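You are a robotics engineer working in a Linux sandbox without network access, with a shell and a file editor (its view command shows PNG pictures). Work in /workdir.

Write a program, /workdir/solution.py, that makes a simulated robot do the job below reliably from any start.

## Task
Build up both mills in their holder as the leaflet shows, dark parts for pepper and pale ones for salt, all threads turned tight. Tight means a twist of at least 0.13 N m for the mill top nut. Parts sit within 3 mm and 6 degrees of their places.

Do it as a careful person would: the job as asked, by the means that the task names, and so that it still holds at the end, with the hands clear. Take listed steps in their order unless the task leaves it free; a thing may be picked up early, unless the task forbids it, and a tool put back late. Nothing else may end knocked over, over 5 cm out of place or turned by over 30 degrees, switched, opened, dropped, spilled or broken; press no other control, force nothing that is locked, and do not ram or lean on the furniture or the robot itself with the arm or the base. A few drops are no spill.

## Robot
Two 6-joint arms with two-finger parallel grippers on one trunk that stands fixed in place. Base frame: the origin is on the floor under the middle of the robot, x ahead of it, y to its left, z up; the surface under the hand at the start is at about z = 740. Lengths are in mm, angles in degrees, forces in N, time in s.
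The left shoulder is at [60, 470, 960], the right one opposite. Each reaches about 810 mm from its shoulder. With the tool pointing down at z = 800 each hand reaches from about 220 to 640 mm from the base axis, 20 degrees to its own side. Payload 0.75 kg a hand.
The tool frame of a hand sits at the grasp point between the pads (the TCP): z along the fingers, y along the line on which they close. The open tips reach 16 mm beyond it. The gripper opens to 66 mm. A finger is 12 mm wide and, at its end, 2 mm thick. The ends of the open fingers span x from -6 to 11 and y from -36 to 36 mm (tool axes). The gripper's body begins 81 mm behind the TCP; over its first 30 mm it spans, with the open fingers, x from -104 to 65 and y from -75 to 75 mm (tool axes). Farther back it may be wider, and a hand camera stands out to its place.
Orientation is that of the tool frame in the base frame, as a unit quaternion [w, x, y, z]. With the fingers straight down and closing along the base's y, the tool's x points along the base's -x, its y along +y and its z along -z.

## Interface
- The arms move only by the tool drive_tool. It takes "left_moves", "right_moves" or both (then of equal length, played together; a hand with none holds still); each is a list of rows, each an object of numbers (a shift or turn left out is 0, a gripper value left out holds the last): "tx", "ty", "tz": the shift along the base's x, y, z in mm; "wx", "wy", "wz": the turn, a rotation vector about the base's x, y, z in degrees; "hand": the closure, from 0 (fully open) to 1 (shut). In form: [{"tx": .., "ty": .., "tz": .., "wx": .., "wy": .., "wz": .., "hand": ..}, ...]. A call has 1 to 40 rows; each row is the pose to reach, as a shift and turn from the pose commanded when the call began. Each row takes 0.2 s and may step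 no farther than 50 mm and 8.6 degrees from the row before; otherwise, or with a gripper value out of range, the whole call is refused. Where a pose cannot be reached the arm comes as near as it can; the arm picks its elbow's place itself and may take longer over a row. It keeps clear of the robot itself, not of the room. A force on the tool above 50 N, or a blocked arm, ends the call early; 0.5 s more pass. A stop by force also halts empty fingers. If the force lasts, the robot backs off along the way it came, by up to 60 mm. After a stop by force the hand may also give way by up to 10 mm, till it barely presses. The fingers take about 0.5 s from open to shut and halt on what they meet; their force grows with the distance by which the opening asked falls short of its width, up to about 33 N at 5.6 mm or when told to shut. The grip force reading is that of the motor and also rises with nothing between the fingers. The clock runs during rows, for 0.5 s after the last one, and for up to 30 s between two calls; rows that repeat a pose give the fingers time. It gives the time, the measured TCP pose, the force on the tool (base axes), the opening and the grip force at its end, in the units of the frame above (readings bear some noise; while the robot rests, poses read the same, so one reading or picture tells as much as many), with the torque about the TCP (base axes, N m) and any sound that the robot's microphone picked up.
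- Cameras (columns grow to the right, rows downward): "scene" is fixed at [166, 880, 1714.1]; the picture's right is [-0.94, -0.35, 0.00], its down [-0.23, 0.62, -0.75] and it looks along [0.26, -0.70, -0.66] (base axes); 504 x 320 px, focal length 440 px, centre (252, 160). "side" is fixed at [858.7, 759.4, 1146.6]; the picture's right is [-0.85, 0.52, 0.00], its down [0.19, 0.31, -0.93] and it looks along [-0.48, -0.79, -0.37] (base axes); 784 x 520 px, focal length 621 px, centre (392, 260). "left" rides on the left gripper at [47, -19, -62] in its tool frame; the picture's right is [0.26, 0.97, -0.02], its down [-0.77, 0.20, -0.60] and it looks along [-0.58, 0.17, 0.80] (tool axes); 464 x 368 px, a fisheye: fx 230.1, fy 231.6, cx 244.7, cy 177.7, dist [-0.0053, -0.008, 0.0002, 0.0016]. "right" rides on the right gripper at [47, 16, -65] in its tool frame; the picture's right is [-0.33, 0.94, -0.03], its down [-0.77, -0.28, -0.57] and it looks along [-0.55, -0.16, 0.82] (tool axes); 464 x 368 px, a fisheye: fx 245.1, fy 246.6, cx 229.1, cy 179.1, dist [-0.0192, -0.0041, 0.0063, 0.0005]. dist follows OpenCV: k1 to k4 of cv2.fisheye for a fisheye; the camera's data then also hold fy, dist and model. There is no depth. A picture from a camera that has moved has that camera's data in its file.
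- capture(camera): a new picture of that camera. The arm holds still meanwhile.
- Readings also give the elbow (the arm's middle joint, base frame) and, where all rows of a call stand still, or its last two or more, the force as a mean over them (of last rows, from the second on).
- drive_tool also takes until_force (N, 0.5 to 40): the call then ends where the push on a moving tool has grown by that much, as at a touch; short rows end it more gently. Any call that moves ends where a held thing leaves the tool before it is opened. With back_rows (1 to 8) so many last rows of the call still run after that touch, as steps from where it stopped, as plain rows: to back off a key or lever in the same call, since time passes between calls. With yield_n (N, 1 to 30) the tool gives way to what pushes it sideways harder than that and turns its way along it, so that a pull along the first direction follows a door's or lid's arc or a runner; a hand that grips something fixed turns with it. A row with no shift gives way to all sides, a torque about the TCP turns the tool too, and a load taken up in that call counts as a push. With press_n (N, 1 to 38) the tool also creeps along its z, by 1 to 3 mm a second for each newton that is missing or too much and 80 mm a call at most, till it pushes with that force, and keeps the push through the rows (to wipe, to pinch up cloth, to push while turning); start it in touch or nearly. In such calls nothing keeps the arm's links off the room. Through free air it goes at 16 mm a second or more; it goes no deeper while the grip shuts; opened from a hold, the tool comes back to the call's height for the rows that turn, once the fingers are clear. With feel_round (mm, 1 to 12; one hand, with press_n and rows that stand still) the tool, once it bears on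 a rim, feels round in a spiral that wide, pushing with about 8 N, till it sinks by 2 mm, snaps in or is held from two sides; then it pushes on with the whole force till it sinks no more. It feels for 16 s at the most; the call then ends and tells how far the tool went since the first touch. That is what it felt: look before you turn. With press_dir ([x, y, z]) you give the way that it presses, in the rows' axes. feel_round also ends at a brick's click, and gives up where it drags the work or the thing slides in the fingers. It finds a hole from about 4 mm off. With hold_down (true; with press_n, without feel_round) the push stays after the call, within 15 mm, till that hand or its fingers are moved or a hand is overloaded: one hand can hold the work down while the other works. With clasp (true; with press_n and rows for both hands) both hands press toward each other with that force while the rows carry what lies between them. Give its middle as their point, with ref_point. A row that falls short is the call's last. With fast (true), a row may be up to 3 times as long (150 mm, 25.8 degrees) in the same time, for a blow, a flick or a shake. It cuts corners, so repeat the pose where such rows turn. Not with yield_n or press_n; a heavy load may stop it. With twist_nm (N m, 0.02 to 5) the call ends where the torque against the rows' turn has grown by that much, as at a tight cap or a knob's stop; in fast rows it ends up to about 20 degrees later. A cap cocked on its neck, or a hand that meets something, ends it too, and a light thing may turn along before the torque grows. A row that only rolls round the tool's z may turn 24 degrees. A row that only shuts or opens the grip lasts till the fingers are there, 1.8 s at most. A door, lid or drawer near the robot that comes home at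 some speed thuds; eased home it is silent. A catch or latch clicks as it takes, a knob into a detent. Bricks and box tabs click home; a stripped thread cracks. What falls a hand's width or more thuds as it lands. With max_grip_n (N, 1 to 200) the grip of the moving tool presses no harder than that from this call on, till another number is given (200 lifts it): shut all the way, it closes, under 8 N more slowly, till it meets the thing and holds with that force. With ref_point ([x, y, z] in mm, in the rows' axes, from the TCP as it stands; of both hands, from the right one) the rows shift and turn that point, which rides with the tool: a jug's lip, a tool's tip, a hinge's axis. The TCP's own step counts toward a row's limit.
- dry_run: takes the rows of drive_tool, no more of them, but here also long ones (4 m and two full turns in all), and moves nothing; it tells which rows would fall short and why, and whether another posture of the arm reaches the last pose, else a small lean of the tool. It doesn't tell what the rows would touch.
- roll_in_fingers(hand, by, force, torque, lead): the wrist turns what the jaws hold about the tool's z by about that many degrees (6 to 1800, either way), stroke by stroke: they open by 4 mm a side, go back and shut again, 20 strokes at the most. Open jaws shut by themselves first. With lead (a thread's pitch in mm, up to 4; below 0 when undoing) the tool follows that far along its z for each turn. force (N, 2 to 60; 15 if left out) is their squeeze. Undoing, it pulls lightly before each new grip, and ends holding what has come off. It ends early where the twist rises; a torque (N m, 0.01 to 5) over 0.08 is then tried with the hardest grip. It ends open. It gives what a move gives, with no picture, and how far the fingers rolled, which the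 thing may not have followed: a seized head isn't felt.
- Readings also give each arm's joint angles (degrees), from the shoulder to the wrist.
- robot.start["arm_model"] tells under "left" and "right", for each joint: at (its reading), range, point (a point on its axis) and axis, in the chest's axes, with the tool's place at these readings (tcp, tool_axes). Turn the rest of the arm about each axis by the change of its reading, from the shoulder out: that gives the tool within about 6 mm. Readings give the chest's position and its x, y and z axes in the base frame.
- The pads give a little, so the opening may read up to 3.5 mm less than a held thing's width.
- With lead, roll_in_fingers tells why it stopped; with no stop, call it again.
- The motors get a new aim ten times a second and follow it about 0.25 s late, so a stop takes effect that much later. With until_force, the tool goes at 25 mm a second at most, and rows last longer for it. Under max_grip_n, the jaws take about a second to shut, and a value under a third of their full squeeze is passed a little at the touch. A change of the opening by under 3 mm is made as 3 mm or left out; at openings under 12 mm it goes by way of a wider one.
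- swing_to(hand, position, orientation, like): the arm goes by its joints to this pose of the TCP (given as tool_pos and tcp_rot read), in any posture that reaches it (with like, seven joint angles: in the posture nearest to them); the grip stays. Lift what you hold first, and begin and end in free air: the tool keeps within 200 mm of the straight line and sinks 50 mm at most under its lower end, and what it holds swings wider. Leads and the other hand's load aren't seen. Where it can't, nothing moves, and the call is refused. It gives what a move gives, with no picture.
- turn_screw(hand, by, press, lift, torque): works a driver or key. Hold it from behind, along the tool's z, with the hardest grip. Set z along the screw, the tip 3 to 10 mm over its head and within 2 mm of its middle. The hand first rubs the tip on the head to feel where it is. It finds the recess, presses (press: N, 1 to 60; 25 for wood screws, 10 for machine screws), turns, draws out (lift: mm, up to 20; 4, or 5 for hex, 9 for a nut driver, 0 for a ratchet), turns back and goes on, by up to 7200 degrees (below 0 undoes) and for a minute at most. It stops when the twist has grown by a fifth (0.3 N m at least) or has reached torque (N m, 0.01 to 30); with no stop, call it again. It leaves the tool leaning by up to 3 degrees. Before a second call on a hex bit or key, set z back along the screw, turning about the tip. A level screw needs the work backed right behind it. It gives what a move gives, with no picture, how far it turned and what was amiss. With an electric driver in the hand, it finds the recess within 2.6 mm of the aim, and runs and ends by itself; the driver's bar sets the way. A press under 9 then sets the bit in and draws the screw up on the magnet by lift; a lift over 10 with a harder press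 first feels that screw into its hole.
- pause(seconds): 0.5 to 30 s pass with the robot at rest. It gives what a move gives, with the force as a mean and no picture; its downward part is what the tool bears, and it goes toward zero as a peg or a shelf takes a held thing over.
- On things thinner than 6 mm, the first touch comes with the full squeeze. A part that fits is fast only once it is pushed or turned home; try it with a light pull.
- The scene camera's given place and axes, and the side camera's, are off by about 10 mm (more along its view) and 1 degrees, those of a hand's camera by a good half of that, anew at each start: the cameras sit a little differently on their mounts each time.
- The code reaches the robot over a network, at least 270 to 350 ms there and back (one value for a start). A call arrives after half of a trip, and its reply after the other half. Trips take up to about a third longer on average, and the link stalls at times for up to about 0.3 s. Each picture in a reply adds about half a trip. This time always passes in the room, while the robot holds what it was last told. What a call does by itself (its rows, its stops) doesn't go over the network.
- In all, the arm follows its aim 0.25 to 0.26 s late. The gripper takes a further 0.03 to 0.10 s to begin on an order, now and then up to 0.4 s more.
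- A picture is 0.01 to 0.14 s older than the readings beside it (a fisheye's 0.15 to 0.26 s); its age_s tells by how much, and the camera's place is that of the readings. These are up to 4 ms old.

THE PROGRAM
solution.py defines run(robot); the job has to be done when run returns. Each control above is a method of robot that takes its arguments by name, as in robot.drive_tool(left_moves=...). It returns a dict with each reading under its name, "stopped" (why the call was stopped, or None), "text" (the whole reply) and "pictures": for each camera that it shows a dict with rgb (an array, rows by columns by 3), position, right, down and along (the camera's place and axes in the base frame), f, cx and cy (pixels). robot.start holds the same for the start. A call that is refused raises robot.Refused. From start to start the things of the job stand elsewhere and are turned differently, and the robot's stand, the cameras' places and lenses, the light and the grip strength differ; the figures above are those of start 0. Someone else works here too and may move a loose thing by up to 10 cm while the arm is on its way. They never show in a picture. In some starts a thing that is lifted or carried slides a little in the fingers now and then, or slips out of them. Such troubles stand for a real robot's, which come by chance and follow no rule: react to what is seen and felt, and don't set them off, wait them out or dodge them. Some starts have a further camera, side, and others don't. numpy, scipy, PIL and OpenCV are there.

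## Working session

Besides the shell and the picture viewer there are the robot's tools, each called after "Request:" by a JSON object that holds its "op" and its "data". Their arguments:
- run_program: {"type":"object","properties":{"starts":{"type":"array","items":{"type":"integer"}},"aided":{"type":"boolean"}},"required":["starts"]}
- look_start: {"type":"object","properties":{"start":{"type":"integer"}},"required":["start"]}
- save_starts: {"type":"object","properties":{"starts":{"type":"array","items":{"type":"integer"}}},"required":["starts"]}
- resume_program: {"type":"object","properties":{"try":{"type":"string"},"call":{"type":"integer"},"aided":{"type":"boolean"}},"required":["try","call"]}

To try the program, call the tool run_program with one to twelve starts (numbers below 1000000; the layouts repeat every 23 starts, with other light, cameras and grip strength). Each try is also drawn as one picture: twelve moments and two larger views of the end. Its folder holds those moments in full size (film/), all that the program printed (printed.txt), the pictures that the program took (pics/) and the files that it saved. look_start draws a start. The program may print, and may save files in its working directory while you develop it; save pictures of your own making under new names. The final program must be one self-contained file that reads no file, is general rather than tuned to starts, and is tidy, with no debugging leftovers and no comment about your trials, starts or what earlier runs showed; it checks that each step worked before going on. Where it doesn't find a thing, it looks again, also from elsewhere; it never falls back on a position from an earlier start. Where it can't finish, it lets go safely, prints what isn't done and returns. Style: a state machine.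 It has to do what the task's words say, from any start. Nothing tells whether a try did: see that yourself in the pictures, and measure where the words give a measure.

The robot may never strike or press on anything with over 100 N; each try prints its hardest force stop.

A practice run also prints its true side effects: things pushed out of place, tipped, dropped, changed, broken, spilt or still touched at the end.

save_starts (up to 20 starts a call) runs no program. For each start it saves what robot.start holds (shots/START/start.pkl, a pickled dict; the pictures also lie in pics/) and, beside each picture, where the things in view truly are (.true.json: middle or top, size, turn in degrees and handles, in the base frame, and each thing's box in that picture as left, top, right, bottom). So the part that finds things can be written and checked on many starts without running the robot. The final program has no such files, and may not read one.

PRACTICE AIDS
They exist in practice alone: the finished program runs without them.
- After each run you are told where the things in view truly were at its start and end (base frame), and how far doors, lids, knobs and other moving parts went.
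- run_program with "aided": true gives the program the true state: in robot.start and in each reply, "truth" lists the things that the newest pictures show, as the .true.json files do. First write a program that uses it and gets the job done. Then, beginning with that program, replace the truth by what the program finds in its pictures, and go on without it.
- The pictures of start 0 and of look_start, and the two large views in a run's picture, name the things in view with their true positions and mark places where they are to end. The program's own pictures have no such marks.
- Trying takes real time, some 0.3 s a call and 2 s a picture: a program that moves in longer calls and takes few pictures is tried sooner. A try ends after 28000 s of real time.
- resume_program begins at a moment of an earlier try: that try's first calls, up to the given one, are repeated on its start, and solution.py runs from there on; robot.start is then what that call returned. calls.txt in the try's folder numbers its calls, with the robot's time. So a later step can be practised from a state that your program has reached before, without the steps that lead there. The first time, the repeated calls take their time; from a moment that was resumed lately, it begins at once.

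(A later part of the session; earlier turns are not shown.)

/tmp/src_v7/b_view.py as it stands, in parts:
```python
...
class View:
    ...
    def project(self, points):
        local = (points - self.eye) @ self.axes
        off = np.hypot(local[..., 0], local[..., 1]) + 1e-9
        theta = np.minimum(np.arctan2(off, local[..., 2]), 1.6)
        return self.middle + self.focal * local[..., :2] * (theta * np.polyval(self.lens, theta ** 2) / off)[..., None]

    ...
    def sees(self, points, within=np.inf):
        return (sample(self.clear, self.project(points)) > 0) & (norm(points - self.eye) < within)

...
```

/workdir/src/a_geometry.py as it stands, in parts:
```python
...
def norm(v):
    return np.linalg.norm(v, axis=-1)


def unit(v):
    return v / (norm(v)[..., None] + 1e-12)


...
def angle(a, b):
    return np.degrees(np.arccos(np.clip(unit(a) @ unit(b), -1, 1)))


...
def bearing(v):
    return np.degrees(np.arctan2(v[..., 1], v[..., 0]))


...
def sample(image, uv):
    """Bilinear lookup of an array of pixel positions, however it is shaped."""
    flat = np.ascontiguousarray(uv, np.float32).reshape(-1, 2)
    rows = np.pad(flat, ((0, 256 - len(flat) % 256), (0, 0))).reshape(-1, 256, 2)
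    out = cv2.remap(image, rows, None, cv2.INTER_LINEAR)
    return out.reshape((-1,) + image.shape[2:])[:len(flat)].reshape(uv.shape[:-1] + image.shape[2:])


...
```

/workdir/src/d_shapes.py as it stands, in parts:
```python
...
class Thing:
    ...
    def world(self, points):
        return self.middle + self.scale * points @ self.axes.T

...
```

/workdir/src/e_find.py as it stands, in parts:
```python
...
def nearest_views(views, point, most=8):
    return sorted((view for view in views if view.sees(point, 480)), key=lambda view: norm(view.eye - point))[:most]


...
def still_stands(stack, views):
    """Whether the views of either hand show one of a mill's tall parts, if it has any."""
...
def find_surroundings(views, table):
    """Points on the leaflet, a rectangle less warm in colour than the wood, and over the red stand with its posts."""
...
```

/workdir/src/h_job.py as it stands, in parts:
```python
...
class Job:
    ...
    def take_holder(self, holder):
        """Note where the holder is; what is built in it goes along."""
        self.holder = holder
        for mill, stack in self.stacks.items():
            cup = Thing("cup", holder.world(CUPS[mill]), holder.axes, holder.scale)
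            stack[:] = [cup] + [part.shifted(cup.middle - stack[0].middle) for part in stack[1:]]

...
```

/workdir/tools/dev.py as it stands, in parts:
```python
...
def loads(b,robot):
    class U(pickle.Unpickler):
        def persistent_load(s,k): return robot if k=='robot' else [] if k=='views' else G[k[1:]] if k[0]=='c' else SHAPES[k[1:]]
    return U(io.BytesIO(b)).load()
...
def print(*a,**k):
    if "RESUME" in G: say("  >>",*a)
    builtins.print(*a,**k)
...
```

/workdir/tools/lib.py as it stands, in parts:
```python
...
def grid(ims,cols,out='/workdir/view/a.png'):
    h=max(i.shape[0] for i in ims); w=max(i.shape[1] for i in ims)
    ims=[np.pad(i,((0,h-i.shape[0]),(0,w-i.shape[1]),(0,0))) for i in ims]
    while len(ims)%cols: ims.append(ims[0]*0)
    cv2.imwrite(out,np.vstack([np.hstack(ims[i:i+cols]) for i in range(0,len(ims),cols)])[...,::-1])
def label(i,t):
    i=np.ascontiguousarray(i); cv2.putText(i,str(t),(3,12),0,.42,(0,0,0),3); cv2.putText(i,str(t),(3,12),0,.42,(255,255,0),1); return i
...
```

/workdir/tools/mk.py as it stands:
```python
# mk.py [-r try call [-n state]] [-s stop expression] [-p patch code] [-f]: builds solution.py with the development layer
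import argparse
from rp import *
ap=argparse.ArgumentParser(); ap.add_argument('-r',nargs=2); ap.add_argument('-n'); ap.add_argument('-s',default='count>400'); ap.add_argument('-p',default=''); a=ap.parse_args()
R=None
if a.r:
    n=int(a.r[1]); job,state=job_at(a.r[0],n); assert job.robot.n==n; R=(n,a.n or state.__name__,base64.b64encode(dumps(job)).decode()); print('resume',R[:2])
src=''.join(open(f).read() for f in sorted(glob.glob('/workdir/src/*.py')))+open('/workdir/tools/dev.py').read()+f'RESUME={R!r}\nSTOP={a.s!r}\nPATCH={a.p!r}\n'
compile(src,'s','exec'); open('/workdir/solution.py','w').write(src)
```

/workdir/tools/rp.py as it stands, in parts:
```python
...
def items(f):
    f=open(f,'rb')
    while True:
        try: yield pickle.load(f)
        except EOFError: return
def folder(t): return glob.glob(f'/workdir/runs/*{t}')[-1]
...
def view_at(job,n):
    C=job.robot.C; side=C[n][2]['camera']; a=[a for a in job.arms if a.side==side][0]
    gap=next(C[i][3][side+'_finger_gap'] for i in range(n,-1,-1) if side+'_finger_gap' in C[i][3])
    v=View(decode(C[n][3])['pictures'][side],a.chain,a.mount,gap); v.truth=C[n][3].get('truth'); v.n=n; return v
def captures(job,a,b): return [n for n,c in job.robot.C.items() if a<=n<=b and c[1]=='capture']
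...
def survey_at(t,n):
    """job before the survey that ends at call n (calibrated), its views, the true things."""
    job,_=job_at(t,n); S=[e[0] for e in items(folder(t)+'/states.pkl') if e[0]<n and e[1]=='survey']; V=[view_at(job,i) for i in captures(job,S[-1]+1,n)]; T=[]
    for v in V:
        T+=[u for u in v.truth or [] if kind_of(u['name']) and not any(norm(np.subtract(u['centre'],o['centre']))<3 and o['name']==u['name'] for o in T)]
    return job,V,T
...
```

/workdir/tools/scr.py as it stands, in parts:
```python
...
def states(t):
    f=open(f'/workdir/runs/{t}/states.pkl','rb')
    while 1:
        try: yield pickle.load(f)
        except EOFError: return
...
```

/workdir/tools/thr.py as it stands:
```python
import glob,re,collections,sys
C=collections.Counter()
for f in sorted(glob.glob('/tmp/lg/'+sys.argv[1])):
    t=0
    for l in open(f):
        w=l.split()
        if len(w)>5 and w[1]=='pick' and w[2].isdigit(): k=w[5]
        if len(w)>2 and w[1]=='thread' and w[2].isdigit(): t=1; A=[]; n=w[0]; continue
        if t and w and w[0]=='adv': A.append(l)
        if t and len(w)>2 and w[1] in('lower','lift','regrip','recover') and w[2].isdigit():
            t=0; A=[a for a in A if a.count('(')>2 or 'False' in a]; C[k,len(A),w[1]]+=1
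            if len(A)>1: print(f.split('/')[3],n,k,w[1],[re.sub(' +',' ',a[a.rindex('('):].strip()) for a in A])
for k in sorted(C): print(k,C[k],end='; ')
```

```bash
cd /workdir; tools/py <<'E'
for t,n in (('040_start10',303),('036_start17',1483),('039_start18',1054),('040_start8',1224),('038_start10',702),('041_start3',66)):
    S=list(items(folder(t)+'/states.pkl')); a=[e for e in S if e[1]=='survey' and e[0]<n][-1]
    job,V,T=survey_at(t,n); old=loads(a[2],None); h=job.holder; job.stacks=old.stacks; job.take_holder(h)
    print(t,n,[still_stands(s,V) for s in job.stacks.values()])
E
cd tools; python3 mk.py -s 'count>320 or job.visits["recover"]>4'
```

```text
040_start10 303 [np.True_, np.True_]
036_start17 1483 [np.False_, np.True_]
039_start18 1054 [np.True_, np.False_]
040_start8 1224 [np.True_, np.True_]
038_start10 702 [np.True_, np.True_]
041_start3 66 [True, True]
```

Request:
{"op": "run_program", "data": {"starts": [46,28,29,30,34,36,40,50], "aided": true}}

```text
start 46: the program ran to its end; ended at 1741 s after 1123 calls; force stops 0; side effects: none; picture: runs/042_start46/film.png
truly, at the start (base frame, mm): mill holder middle [540.0, -108.0, 754.0], turned 165.0 degrees; pepper grinder shaft middle [628.0, 99.0, 821.0], turned -120.0 degrees; pepper grinder ring middle [652.0, 339.0, 747.0], turned 70.0 degrees; mill spring middle [560.0, 320.0, 753.0], turned -175.0 degrees; pepper mill body middle [623.0, 160.0, 796.0], turned 171.0 degrees; shaft guide middle [499.0, 314.0, 748.0], turned -7.0 degrees; pepper mill head middle [532.0, -421.0, 764.0], turned 67.0 degrees; salt grinder shaft middle [608.0, -264.0, 821.0], turned -167.0 degrees; salt grinder ring middle [411.0, -219.0, 747.0], turned -142.0 degrees; mill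 spring middle [661.0, -253.0, 753.0], turned 31.0 degrees; salt mill body middle [521.0, -325.0, 796.0], turned 31.0 degrees; shaft guide middle [620.0, -449.0, 752.0], turned 134.0 degrees; salt mill head middle [531.0, 159.0, 764.0], turned 104.0 degrees; mill top nut middle [443.0, 285.0, 749.0], turned 145.0 degrees; mill top nut middle [480.0, -268.0, 756.0], turned -58.0 degrees; parts board middle [564.0, 173.0, 750.0], turned -97.0 degrees
truly, at the end (base frame, mm): mill holder middle [535.0, -105.0, 754.0], turned 165.0 degrees; pepper grinder shaft middle [583.0, -123.0, 828.0], turned 100.0 degrees; pepper grinder ring middle [583.0, -123.0, 768.0], turned -6.0 degrees; mill spring middle [484.0, -96.0, 787.0], turned 147.0 degrees; pepper mill body middle [582.0, -123.0, 809.0], turned 136.0 degrees; shaft guide middle [484.0, -96.0, 861.0], turned -85.0 degrees; pepper mill head middle [583.0, -122.0, 875.0], turned 50.0 degrees; salt grinder shaft middle [484.0, -96.0, 828.0], turned -20.0 degrees; salt grinder ring middle [484.0, -96.0, 768.0], turned -37.0 degrees; mill spring middle [582.0, -122.0, 787.0], turned 76.0 degrees; salt mill body middle [485.0, -96.0, 809.0], turned 77.0 degrees; shaft guide middle [583.0, -122.0, 861.0], turned -163.0 degrees; salt mill head middle [485.0, -96.0, 875.0], turned 88.0 degrees; mill top nut middle [484.0, -96.0, 901.0], turned 46.0 degrees; mill top nut middle [583.0, -123.0, 901.0], turned 82.0 degrees; parts board middle [539.0, -334.0, 750.0], turned -86.0 degrees
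salt nut: tight, the wrist read 0.32 N m
pepper nut: tight, the wrist read 0.33 N m
pepper mill: built up and tight
salt mill: built up and tight

start 28: the program ran to its end; ended at 1639 s after 1001 calls; force stops 0; side effects: none; picture: runs/042_start28/film.png
truly, at the start (base frame, mm): mill holder middle [512.0, -58.0, 746.0], turned -82.0 degrees; pepper grinder shaft middle [612.0, -284.0, 818.0], turned 159.0 degrees; pepper grinder ring middle [415.0, -412.0, 747.0], turned 97.0 degrees; mill spring middle [448.0, 342.0, 745.0], turned -91.0 degrees; pepper mill body middle [561.0, 306.0, 792.0], turned -24.0 degrees; shaft guide middle [434.0, 165.0, 748.0], turned -140.0 degrees; pepper mill head middle [552.0, -393.0, 757.0], turned 127.0 degrees; salt grinder shaft middle [622.0, 142.0, 818.0], turned -30.0 degrees; salt grinder ring middle [620.0, -202.0, 739.0], turned -46.0 degrees; mill spring middle [524.0, -289.0, 753.0], turned -73.0 degrees; salt mill body middle [504.0, -240.0, 792.0], turned 28.0 degrees; shaft guide middle [635.0, 259.0, 748.0], turned -159.0 degrees; salt mill head middle [561.0, 173.0, 757.0], turned 160.0 degrees; mill top nut middle [564.0, 237.0, 749.0], turned -170.0 degrees; mill top nut middle [434.0, -246.0, 749.0], turned 71.0 degrees; parts board middle [521.0, -336.0, 742.0], turned -102.0 degrees
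truly, at the end (base frame, mm): mill holder middle [502.0, -52.0, 746.0], turned -81.0 degrees; pepper grinder shaft middle [498.0, 3.0, 825.0], turned -145.0 degrees; pepper grinder ring middle [498.0, 2.0, 761.0], turned -177.0 degrees; mill spring middle [516.0, -105.0, 782.0], turned -132.0 degrees; pepper mill body middle [498.0, 3.0, 806.0], turned -87.0 degrees; shaft guide middle [516.0, -105.0, 860.0], turned -170.0 degrees; pepper mill head middle [498.0, 4.0, 876.0], turned -104.0 degrees; salt grinder shaft middle [516.0, -106.0, 825.0], turned 35.0 degrees; salt grinder ring middle [516.0, -106.0, 761.0], turned -50.0 degrees; mill spring middle [499.0, 3.0, 782.0], turned -68.0 degrees; salt mill body middle [516.0, -106.0, 806.0], turned 86.0 degrees; shaft guide middle [498.0, 4.0, 860.0], turned 123.0 degrees; salt mill head middle [516.0, -105.0, 876.0], turned 126.0 degrees; mill top nut middle [498.0, 3.0, 903.0], turned -54.0 degrees; mill top nut middle [516.0, -106.0, 903.0], turned 8.0 degrees; parts board middle [521.0, -336.0, 742.0], turned -102.0 degrees
check: the guide isn't on its mill
salt nut: tight, the wrist read 0.31 N m
pepper nut: tight, the wrist read 0.37 N m
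pepper mill: built up and tight
salt mill: built up and tight

start 29: the program ran to its end; ended at 1654 s after 1038 calls; force stops 0; side effects: none; picture: runs/042_start29/film.png
truly, at the start (base frame, mm): mill holder middle [493.0, 30.0, 761.0], turned 40.0 degrees; pepper grinder shaft middle [588.0, 205.0, 831.0], turned -49.0 degrees; pepper grinder ring middle [464.0, 432.0, 755.0], turned 127.0 degrees; mill spring middle [540.0, 323.0, 768.0], turned 103.0 degrees; pepper mill body middle [539.0, 444.0, 798.0], turned 127.0 degrees; shaft guide middle [578.0, -230.0, 763.0], turned 94.0 degrees; pepper mill head middle [560.0, -295.0, 772.0], turned -134.0 degrees; salt grinder shaft middle [615.0, -143.0, 831.0], turned -174.0 degrees; salt grinder ring middle [429.0, 184.0, 762.0], turned 76.0 degrees; mill spring middle [484.0, -142.0, 768.0], turned -131.0 degrees; salt mill body middle [646.0, -206.0, 805.0], turned -154.0 degrees; shaft guide middle [463.0, -347.0, 759.0], turned -102.0 degrees; salt mill head middle [612.0, 297.0, 772.0], turned -115.0 degrees; mill top nut middle [489.0, 182.0, 764.0], turned 175.0 degrees; mill top nut middle [462.0, -202.0, 764.0], turned 37.0 degrees; parts board middle [561.0, -228.0, 758.0], turned -74.0 degrees
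truly, at the end (base frame, mm): mill holder middle [494.0, 35.0, 761.0], turned 41.0 degrees; pepper grinder shaft middle [451.0, 3.0, 838.0], turned -84.0 degrees; pepper grinder ring middle [451.0, 4.0, 776.0], turned 45.0 degrees; mill spring middle [530.0, 74.0, 796.0], turned -18.0 degrees; pepper mill body middle [451.0, 4.0, 819.0], turned -20.0 degrees; shaft guide middle [451.0, 3.0, 872.0], turned 120.0 degrees; pepper mill head middle [451.0, 3.0, 887.0], turned -63.0 degrees; salt grinder shaft middle [531.0, 73.0, 838.0], turned -24.0 degrees; salt grinder ring middle [530.0, 73.0, 776.0], turned 13.0 degrees; mill spring middle [451.0, 4.0, 796.0], turned -51.0 degrees; salt mill body middle [530.0, 73.0, 819.0], turned -126.0 degrees; shaft guide middle [530.0, 73.0, 872.0], turned 14.0 degrees; salt mill head middle [530.0, 73.0, 887.0], turned 166.0 degrees; mill top nut middle [531.0, 73.0, 913.0], turned -82.0 degrees; mill top nut middle [451.0, 3.0, 913.0], turned 154.0 degrees; parts board middle [516.0, 276.0, 758.0], turned -92.0 degrees
pepper nut: tight, the wrist read 0.25 N m
salt nut: tight, the wrist read 0.33 N m
pepper mill: built up and tight
salt mill: built up and tight

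start 30: the simulator could not run this start; take another

start 34: the program ran to its end; ended at 1598 s after 998 calls; force stops 0; side effects: none; picture: runs/042_start34/film.png
truly, at the start (base frame, mm): mill holder middle [532.0, -167.0, 752.0], turned -7.0 degrees; pepper grinder shaft middle [596.0, -362.0, 821.0], turned 177.0 degrees; pepper grinder ring middle [527.0, 243.0, 745.0], turned -103.0 degrees; mill spring middle [479.0, 250.0, 751.0], turned 166.0 degrees; pepper mill body middle [451.0, -489.0, 795.0], turned 111.0 degrees; shaft guide middle [497.0, 16.0, 753.0], turned -142.0 degrees; pepper mill head middle [583.0, 166.0, 762.0], turned 33.0 degrees; salt grinder shaft middle [635.0, -19.0, 821.0], turned -36.0 degrees; salt grinder ring middle [478.0, -286.0, 745.0], turned 150.0 degrees; mill spring middle [428.0, -450.0, 758.0], turned 37.0 degrees; salt mill body middle [683.0, 127.0, 795.0], turned 60.0 degrees; shaft guide middle [417.0, -387.0, 753.0], turned 79.0 degrees; salt mill head middle [525.0, -434.0, 762.0], turned 37.0 degrees; mill top nut middle [619.0, 89.0, 754.0], turned -91.0 degrees; mill top nut middle [552.0, -535.0, 754.0], turned -177.0 degrees; parts board middle [579.0, 65.0, 748.0], turned -105.0 degrees
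truly, at the end (base frame, mm): mill holder middle [533.0, -176.0, 752.0], turned -8.0 degrees; pepper grinder shaft middle [481.0, -164.0, 828.0], turned -13.0 degrees; pepper grinder ring middle [481.0, -163.0, 766.0], turned 175.0 degrees; mill spring middle [481.0, -163.0, 786.0], turned -177.0 degrees; pepper mill body middle [481.0, -163.0, 809.0], turned -122.0 degrees; shaft guide middle [482.0, -163.0, 862.0], turned 166.0 degrees; pepper mill head middle [482.0, -163.0, 877.0], turned 9.0 degrees; salt grinder shaft middle [586.0, -178.0, 828.0], turned -12.0 degrees; salt grinder ring middle [585.0, -178.0, 766.0], turned 8.0 degrees; mill spring middle [585.0, -178.0, 786.0], turned 141.0 degrees; salt mill body middle [585.0, -179.0, 809.0], turned 21.0 degrees; shaft guide middle [585.0, -179.0, 862.0], turned 141.0 degrees; salt mill head middle [585.0, -179.0, 877.0], turned 130.0 degrees; mill top nut middle [481.0, -164.0, 904.0], turned -6.0 degrees; mill top nut middle [586.0, -178.0, 904.0], turned 90.0 degrees; parts board middle [515.0, -421.0, 748.0], turned -96.0 degrees
pepper nut: tight, the wrist read 0.30 N m
salt nut: tight, the wrist read 0.28 N m
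pepper mill: built up and tight
salt mill: built up and tight

start 36: the program ran to its end; ended at 2061 s after 1204 calls; force stops 0; side effects: none; picture: runs/042_start36/film.png
truly, at the start (base frame, mm): mill holder middle [518.0, -84.0, 756.0], turned -172.0 degrees; pepper grinder shaft middle [595.0, 124.0, 826.0], turned -160.0 degrees; pepper grinder ring middle [487.0, 332.0, 749.0], turned -172.0 degrees; mill spring middle [541.0, 143.0, 763.0], turned -32.0 degrees; pepper mill body middle [570.0, 262.0, 800.0], turned -156.0 degrees; shaft guide middle [482.0, 110.0, 757.0], turned 113.0 degrees; pepper mill head middle [407.0, 316.0, 759.0], turned 175.0 degrees; salt grinder shaft middle [684.0, -281.0, 826.0], turned 72.0 degrees; salt grinder ring middle [653.0, -207.0, 749.0], turned 170.0 degrees; mill spring middle [596.0, -294.0, 763.0], turned 59.0 degrees; salt mill body middle [757.0, -405.0, 783.0], turned 92.0 degrees; shaft guide middle [573.0, -231.0, 757.0], turned -116.0 degrees; salt mill head middle [564.0, -336.0, 766.0], turned 113.0 degrees; mill top nut middle [493.0, 235.0, 758.0], turned -43.0 degrees; mill top nut middle [469.0, -269.0, 750.0], turned -168.0 degrees; parts board middle [596.0, -334.0, 752.0], turned -101.0 degrees
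truly, at the end (base frame, mm): mill holder middle [513.0, -89.0, 756.0], turned -173.0 degrees; pepper grinder shaft middle [567.0, -87.0, 833.0], turned 123.0 degrees; pepper grinder ring middle [567.0, -87.0, 770.0], turned 180.0 degrees; mill spring middle [567.0, -88.0, 791.0], turned -103.0 degrees; pepper mill body middle [568.0, -87.0, 814.0], turned 165.0 degrees; shaft guide middle [567.0, -88.0, 868.0], turned 92.0 degrees; pepper mill head middle [567.0, -88.0, 883.0], turned 106.0 degrees; salt grinder shaft middle [460.0, -100.0, 833.0], turned -118.0 degrees; salt grinder ring middle [460.0, -99.0, 770.0], turned -74.0 degrees; mill spring middle [459.0, -100.0, 791.0], turned 148.0 degrees; salt mill body middle [461.0, -100.0, 814.0], turned -9.0 degrees; shaft guide middle [460.0, -100.0, 868.0], turned -78.0 degrees; salt mill head middle [460.0, -101.0, 883.0], turned -168.0 degrees; mill top nut middle [460.0, -100.0, 910.0], turned -178.0 degrees; mill top nut middle [567.0, -87.0, 910.0], turned -30.0 degrees; parts board middle [507.0, 178.0, 752.0], turned -80.0 degrees
pick: the ring isn't where it was
aim: the shaft isn't where it was
salt nut: tight, the wrist read 0.38 N m
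pepper nut: tight, the wrist read 0.37 N m
pepper mill: built up and tight
salt mill: built up and tight

start 40: the program ran to its end; ended at 1864 s after 1177 calls; force stops 0; side effects: none; picture: runs/042_start40/film.png
truly, at the start (base frame, mm): mill holder middle [595.0, -204.0, 760.0], turned -20.0 degrees; pepper grinder shaft middle [620.0, -345.0, 832.0], turned -131.0 degrees; pepper grinder ring middle [662.0, 93.0, 761.0], turned -143.0 degrees; mill spring middle [586.0, 41.0, 767.0], turned -119.0 degrees; pepper mill body middle [580.0, 263.0, 797.0], turned 86.0 degrees; shaft guide middle [507.0, 60.0, 762.0], turned 99.0 degrees; pepper mill head middle [575.0, 160.0, 771.0], turned 74.0 degrees; salt grinder shaft middle [642.0, -5.0, 832.0], turned -146.0 degrees; salt grinder ring middle [443.0, -273.0, 759.0], turned -124.0 degrees; mill spring middle [536.0, -304.0, 767.0], turned -62.0 degrees; salt mill body middle [494.0, -450.0, 805.0], turned -169.0 degrees; shaft guide middle [530.0, -399.0, 762.0], turned 84.0 degrees; salt mill head middle [470.0, -351.0, 771.0], turned 118.0 degrees; mill top nut middle [467.0, 192.0, 755.0], turned 91.0 degrees; mill top nut middle [578.0, -517.0, 762.0], turned -93.0 degrees; parts board middle [532.0, -400.0, 756.0], turned -100.0 degrees
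truly, at the end (base frame, mm): mill holder middle [597.0, -201.0, 760.0], turned -20.0 degrees; pepper grinder shaft middle [547.0, -178.0, 839.0], turned 38.0 degrees; pepper grinder ring middle [547.0, -178.0, 775.0], turned 122.0 degrees; mill spring middle [650.0, -213.0, 796.0], turned -173.0 degrees; pepper mill body middle [548.0, -178.0, 819.0], turned 8.0 degrees; shaft guide middle [548.0, -178.0, 873.0], turned 68.0 degrees; pepper mill head middle [548.0, -178.0, 889.0], turned 25.0 degrees; salt grinder shaft middle [650.0, -214.0, 839.0], turned -84.0 degrees; salt grinder ring middle [649.0, -214.0, 775.0], turned -128.0 degrees; mill spring middle [547.0, -179.0, 796.0], turned 68.0 degrees; salt mill body middle [650.0, -214.0, 819.0], turned -174.0 degrees; shaft guide middle [650.0, -214.0, 873.0], turned 156.0 degrees; salt mill head middle [649.0, -214.0, 889.0], turned 124.0 degrees; mill top nut middle [547.0, -178.0, 916.0], turned 58.0 degrees; mill top nut middle [650.0, -214.0, 916.0], turned -69.0 degrees; parts board middle [532.0, -399.0, 756.0], turned -100.0 degrees
pepper nut: tight, the wrist read 0.44 N m
salt nut: tight, the wrist read 0.34 N m
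pepper mill: built up and tight
salt mill: built up and tight

start 50: the program ran to its end; ended at 1759 s after 1066 calls; force stops 0; side effects: none; picture: runs/042_start50/film.png
truly, at the start (base frame, mm): mill holder middle [554.0, -89.0, 754.0], turned -114.0 degrees; pepper grinder shaft middle [588.0, 81.0, 823.0], turned 38.0 degrees; pepper grinder ring middle [546.0, 102.0, 755.0], turned -108.0 degrees; mill spring middle [468.0, 160.0, 761.0], turned 168.0 degrees; pepper mill body middle [607.0, 255.0, 798.0], turned 127.0 degrees; shaft guide middle [399.0, 327.0, 748.0], turned -157.0 degrees; pepper mill head middle [397.0, 129.0, 763.0], turned 29.0 degrees; salt grinder shaft middle [607.0, -260.0, 823.0], turned 55.0 degrees; salt grinder ring middle [423.0, -379.0, 755.0], turned -23.0 degrees; mill spring middle [544.0, -240.0, 761.0], turned -76.0 degrees; salt mill body middle [340.0, -217.0, 765.0], turned -89.0 degrees; shaft guide middle [431.0, -328.0, 756.0], turned -132.0 degrees; salt mill head middle [523.0, -307.0, 765.0], turned -108.0 degrees; mill top nut middle [520.0, 202.0, 757.0], turned 134.0 degrees; mill top nut middle [644.0, -298.0, 749.0], turned 132.0 degrees; parts board middle [504.0, -335.0, 751.0], turned -102.0 degrees
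truly, at the end (base frame, mm): mill holder middle [546.0, -84.0, 754.0], turned -112.0 degrees; pepper grinder shaft middle [570.0, -37.0, 830.0], turned 3.0 degrees; pepper grinder ring middle [569.0, -37.0, 769.0], turned -108.0 degrees; mill spring middle [569.0, -36.0, 789.0], turned 142.0 degrees; pepper mill body middle [569.0, -37.0, 811.0], turned 97.0 degrees; shaft guide middle [531.0, -133.0, 863.0], turned -21.0 degrees; pepper mill head middle [570.0, -37.0, 878.0], turned 97.0 degrees; salt grinder shaft middle [531.0, -134.0, 830.0], turned 124.0 degrees; salt grinder ring middle [531.0, -133.0, 769.0], turned 29.0 degrees; mill spring middle [530.0, -133.0, 789.0], turned -22.0 degrees; salt mill body middle [531.0, -133.0, 811.0], turned -55.0 degrees; shaft guide middle [570.0, -37.0, 863.0], turned -172.0 degrees; salt mill head middle [531.0, -134.0, 878.0], turned -54.0 degrees; mill top nut middle [570.0, -37.0, 905.0], turned 164.0 degrees; mill top nut middle [531.0, -134.0, 905.0], turned 163.0 degrees; parts board middle [504.0, -335.0, 751.0], turned -102.0 degrees
pepper nut: tight, the wrist read 0.31 N m
salt nut: tight, the wrist read 0.27 N m
pepper mill: built up and tight
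salt mill: built up and tight
```

```bash
cd /workdir; for r in runs/04[12]_*; do b=$(basename $r); tools/lg $b 0 1 >/dev/null; grep -B1 'nut: tight' /tmp/lg/$b | grep twists | python3 -c "
import sys,numpy as np
for l in sys.stdin:
    w=l.split(); t=list(map(int,w[1:w.index('gap')])); print('$b',t[-16:])
"; grep twists /tmp/lg/$b | python3 -c "
import sys,numpy as np
o=[]
for l in sys.stdin:
    w=l.split(); t=list(map(int,w[1:w.index('gap')])); o.append('%.1f±%.1f'%(np.mean(t[:25]),np.std(t[:25])))
print('    base',*o)
"; done
```

```text
    base
    base
    base
    base
    base
    base
    base
    base
    base
    base
    base
    base
    basegrep: /tmp/lg/041_start3: No such file or directory
grep: /tmp/lg/041_start3: No such file or directory
grep: /tmp/lg/041_start31: No such file or directory
grep: /tmp/lg/041_start31: No such file or directory
grep: /tmp/lg/041_start32: No such file or directory
grep: /tmp/lg/041_start32: No such file or directory
grep: /tmp/lg/041_start35: No such file or directory
grep: /tmp/lg/041_start35: No such file or directory
grep: /tmp/lg/041_start37: No such file or directory
grep: /tmp/lg/041_start37: No such file or directory
grep: /tmp/lg/041_start44: No such file or directory
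grep: /tmp/lg/041_start44: No such file or directory
grep: /tmp/lg/042_start28: No such file or directory
grep: /tmp/lg/042_start28: No such file or directory
grep: /tmp/lg/042_start29: No such file or directory
grep: /tmp/lg/042_start29: No such file or directory
grep: /tmp/lg/042_start34: No such file or directory
grep: /tmp/lg/042_start34: No such file or directory
grep: /tmp/lg/042_start36: No such file or directory
grep: /tmp/lg/042_start36: No such file or directory
grep: /tmp/lg/042_start40: No such file or directory
grep: /tmp/lg/042_start40: No such file or directory
grep: /tmp/lg/042_start46: No such file or directory
grep: /tmp/lg/042_start46: No such file or directory
grep: /tmp/lg/042_start50: No such file or directory
grep: /tmp/lg/042_start50: No such file or directory
```

```bash
cd /workdir; cat tools/log.sh; mkdir -p /tmp/lg; for r in runs/04[12]_*; do b=$(basename $r); tools/lg $b 0 9999 > /tmp/lg/$b; done; python3 - <<'E'
import glob,numpy as np
for f in sorted(glob.glob('/workdir/runs/04[12]_*/dev.txt')):
    L=open(f).read().split('\n'); base=[]; fin=[]
    for a,l in zip(L,L[1:]):
        w=l.split()
        if w and w[0]=='twists':
            t=list(map(int,w[1:w.index('gap')]))
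            if 'tight' in a: fin.append(' '.join(map(str,t[-14:])))
            else: base+=t
    print(f.split('/')[3],'base %.1f±%.1f max %d'%(np.mean(base or [0]),np.std(base or [0]),max(base or [0])),*['| '+x for x in fin])
E
cd tools; python3 thr.py '04[12]*' | cut -c1-900
```

```text
#!/bin/bash
# log.sh [run pattern]: the development log of the last matching run, condensed
cat $(ls -d /workdir/runs/*$1 | tail -1)/dev.txt | tr -s ' ' | sed 's/\[ /[/g; s/ \]/]/g' | cut -c1-330
041_start3 base 0.0±0.0 max 0 | 4 4 2 3 1 3 3 2 4 1 2 0 2 2 | 0 2 2 3 -1 -3 4 9 7 12 35 41 | 6 4 6 5 -1 5 -4 5 -3 3 8 4 -1 2 | 8 -1 1 5 7 -3 1 0 11 9 17 19 15 36
041_start31 base 0.0±0.0 max 0 | 7 5 1 1 -1 2 6 2 4 3 3 2 2 5 | 0 3 3 2 3 1 4 6 0 5 1 -2 0 1 | 10 13 8 18 27 21 18 17 15 20 13 17 26 30 | 6 6 4 2 6 6 3 4 -1 4 4 2 0 4 | 2 7 3 7 1 -2 3 3 0 3 4 0 5 6 | 2 5 4 2 6 7 2 9 11 12 12 17 21 30
041_start32 base 0.0±0.0 max 0 | 5 3 3 2 5 16 14 15 20 22 22 22 21 46 | 6 7 3 5 4 16 13 17 19 20 18 25 17 45
041_start35 base 0.0±0.0 max 0 | 2 1 0 2 -1 -1 2 -3 -2 3 8 4 30 36 | 4 3 -1 2 4 8 6 8 5 15 12 19 29 40
041_start37 base 0.0±0.0 max 0 | -1 5 6 1 5 5 6 10 15 13 18 14 25 31 | 3 4 2 5 6 2 9 10 12 14 18 17 27 33
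041_start44 base 0.0±0.0 max 0 | -2 -1 3 4 2 3 6 1 6 5 4 2 0 5 | 5 7 13 8 34 29 | -2 0 0 0 4 2 -1 1 -2 4 0 3 6 7 | 14 9 14 14 10 12 16 37
042_start28 base 0.0±0.0 max 0 | 2 3 11 13 16 13 15 21 22 28 22 28 21 31 | -2 -2 1 0 4 7 5 1 5 3 6 10 36 37
042_start29 base 0.0±0.0 max 0 | 3 1 4 5 2 1 -2 -1 4 1 -2 1 1 8 | 3 7 9 10 10 16 24 16 20 20 20 25 25 24 | 3 1 2 0 5 4 5 1 3 1 4 1 0 3 | 4 0 6 4 4 1 2 5 -1 6 8 11 33 33
042_start34 base 0.0±0.0 max 0 | 1 1 6 3 -1 1 0 1 2 8 8 7 29 30 | 7 4 6 0 4 2 3 2 8 7 9 19 25 28
042_start36 base 0.0±0.0 max 0 | 2 5 1 -1 3 3 2 3 4 0 4 6 0 1 | 4 4 2 5 3 3 8 16 11 14 15 16 23 38 | 6 4 4 1 4 0 5 3 9 4 2 3 -2 -1 | -4 5 4 -1 -1 0 7 6 7 9 26 37
042_start40 base 0.0±0.0 max 0 | 4 7 3 3 1 3 2 2 4 4 7 2 3 -1 | 5 4 5 1 3 3 3 6 4 3 2 5 2 3 | 3 1 5 3 6 0 5 7 8 12 16 16 33 44 | -2 2 4 0 3 6 2 -1 4 3 2 2 4 8 | 4 2 -1 6 6 4 3 3 1 3 2 7 6 5 | 4 4 4 2 6 5 12 13 13 15 15 14 26 34
042_start46 base 0.0±0.0 max 0 | -2 0 4 4 0 0 6 4 4 -2 3 5 -2 0 | 1 2 -1 -1 3 0 4 1 3 -1 -2 2 0 3 | 9 15 17 17 13 16 24 17 24 15 18 24 26 32 | 5 4 7 5 2 -1 5 5 5 2 2 3 3 2 | -1 0 3 4 4 4 2 7 4 2 2 2 7 11 | 3 5 3 13 16 19 16 14 26 21 18 20 26 33
042_start50 base 0.0±0.0 max 0 | 2 1 4 3 9 2 7 1 6 7 3 6 4 7 | 2 3 7 4 -2 5 6 10 10 17 18 18 31 25 | 3 6 4 6 1 1 1 -1 1 -5 3 6 4 2 | 4 10 13 11 11 16 12 17 14 18 20 23 26 27
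041_start3 569 guide lower ['(0.5 -0.0 -0.9)', '(-0.5 0.1 -7.1)']
041_start31 680 spring lower ['(0.8 1.7 -0.1)', '(0.2 0.7 -8.4)']
041_start44 332 spring lower ['(0.7 2.3 0.1)', '(0.9 2.7 0.1)', '(-0.8 0.2 -8.3)']
042_start36 404 spring lower ['(-0.4 -0.4 -0.9)', '(0.4 0.1 -8.5)']
042_start46 621 head lower ['(-0.1 0.5 -3.0)', '(0.5 -0.3 -8.6)']
('body', 1, 'lower') 27; ('guide', 1, 'lower') 25; ('guide', 2, 'lower') 1; ('head', 1, 'lower') 27; ('head', 2, 'lower') 1; ('nut', 1, 'regrip') 26; ('ring', 1, 'lower') 26; ('spring', 1, 'lower') 26; ('spring', 2, 'lower') 2; ('spring', 3, 'lower') 1; 
```

```bash
cd /workdir; tools/py <<'E'
ims=[]
for t in sorted(glob.glob('/workdir/runs/04*_start*'))[::-1][:20]:
    t=t.split('/')[-1]
    S=[e for e in items(folder(t)+'/states.pkl') if e[1]=='choose']
    job,V,T=survey_at(t,S[0][0]); h=job.holder
    g=np.stack(np.meshgrid(np.arange(-110,110,.6),np.arange(60,-60,-.6),[12.]),-1)[:,:,0]
    P=h.world(g); near=nearest_views(V,h.middle,4)
    W=np.array([v.sees(P) for v in near])[...,None]; I=np.array([sample(v.rgb,v.project(P)) for v in near])
    ims.append(label(np.uint8((I*W).sum(0)/np.maximum(W.sum(0),1)),t))
grid(ims,4)
E
```

```text
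(no output)
```

View /workdir/view/a.png

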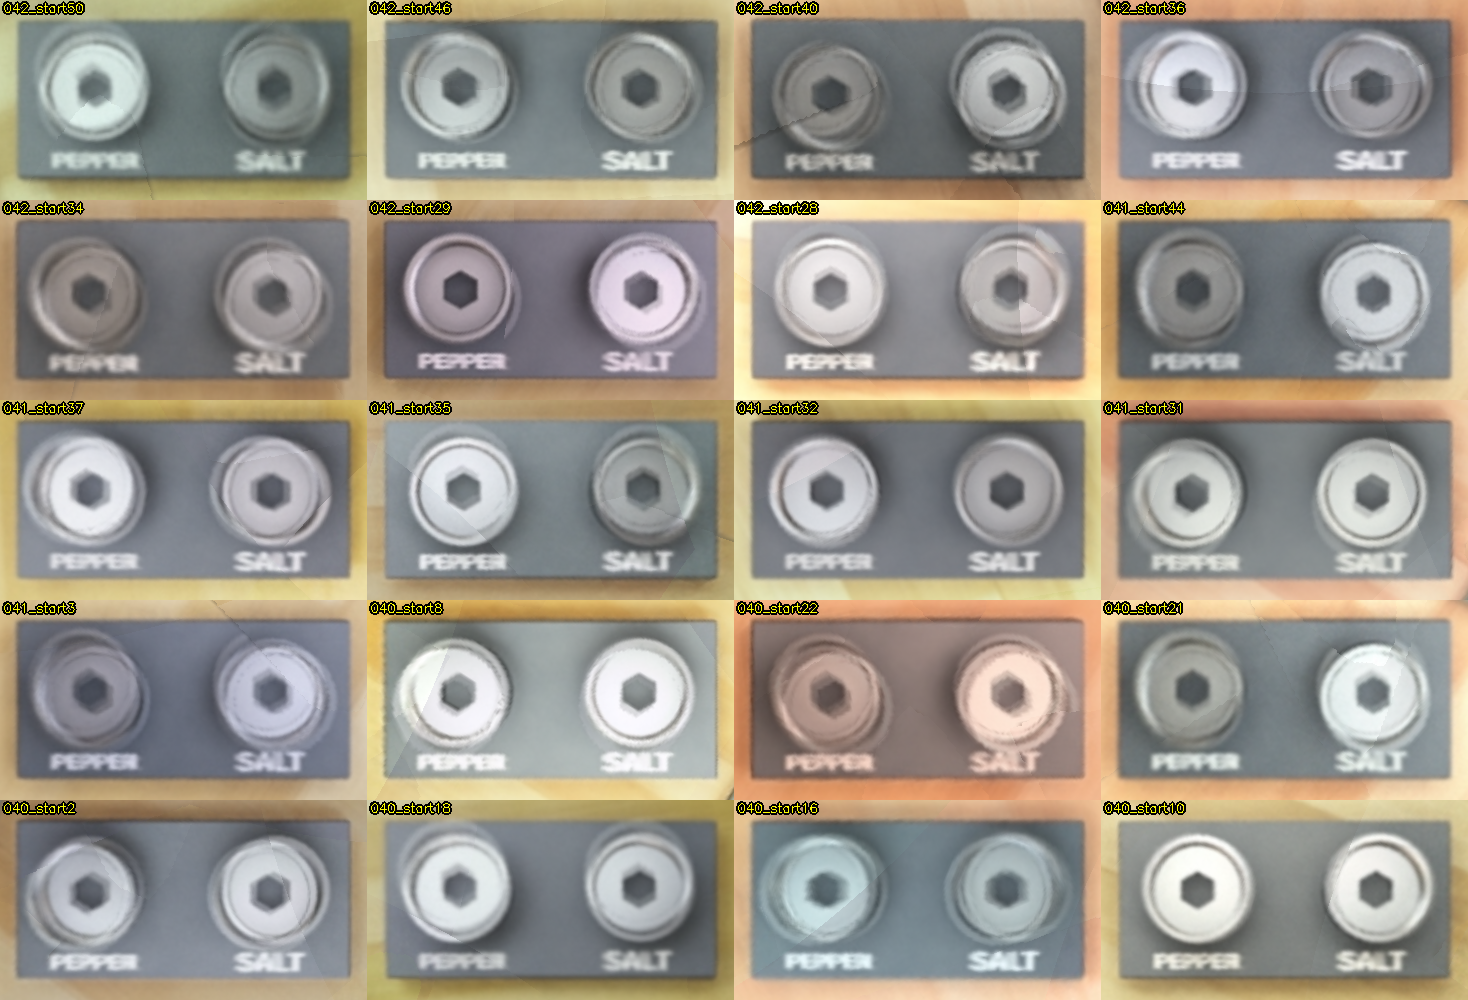

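View /workdir/runs/042_start40/film.png

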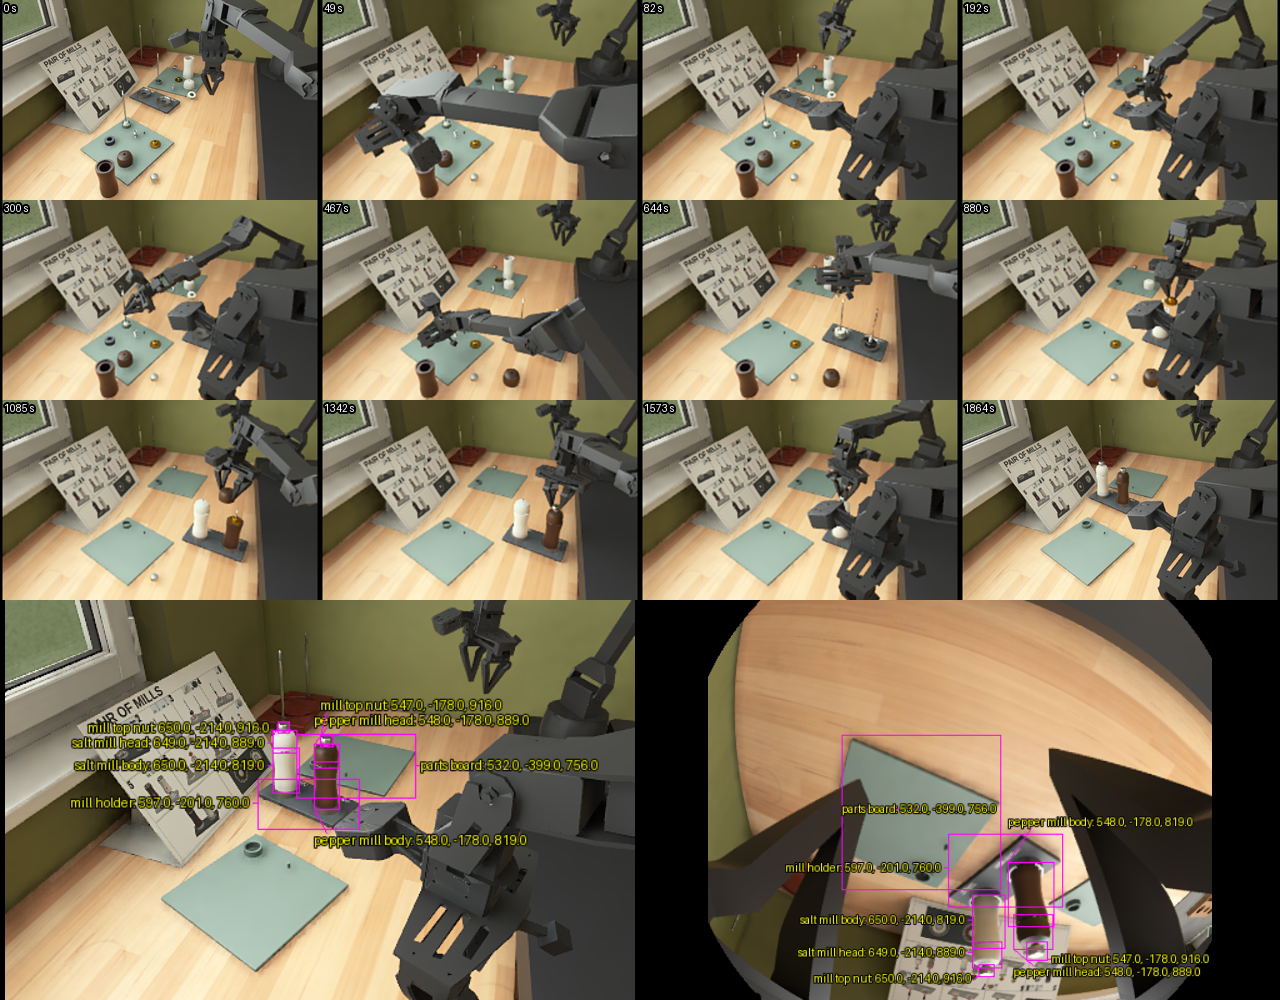

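```bash
cd /workdir; tools/py <<'E'
ims=[]; ref=None; sift=cv2.SIFT_create()
for t in sorted(glob.glob('/workdir/runs/04*_start*'))[::-1]:
    t=t.split('/')[-1]
    S=[e for e in items(folder(t)+'/states.pkl') if e[1]=='choose']
    job,V,T=survey_at(t,S[0][0]); leaf,_=find_surroundings(V,job.table); c=leaf.mean(0)+[0,0,70]
    C=job.robot.C; best=[]
    for n in captures(job,1,900):
        p=list(C[n][3]['pictures'].values())[0]; d=c-p['position']
        if angle(d,np.array(p['along'])-0.25*np.array(p['down']))<30 and abs(bearing(d))<40: best.append((abs(norm(d)-270),n))
    if not best or len(ims)>=8: continue
    v=view_at(job,min(best)[1]); d=unit(c-v.eye); r=unit(np.cross(d,Z)); u=np.cross(r,d)
    a,b=np.meshgrid(np.linspace(-260,260,760),np.linspace(150,-110,380))
    ims.append(label(cv2.remap(v.rgb,v.project(c+a[...,None]*r+b[...,None]*u).astype(np.float32),None,cv2.INTER_CUBIC),t))
grid(ims,2)
E
```

```text
(no output)
```

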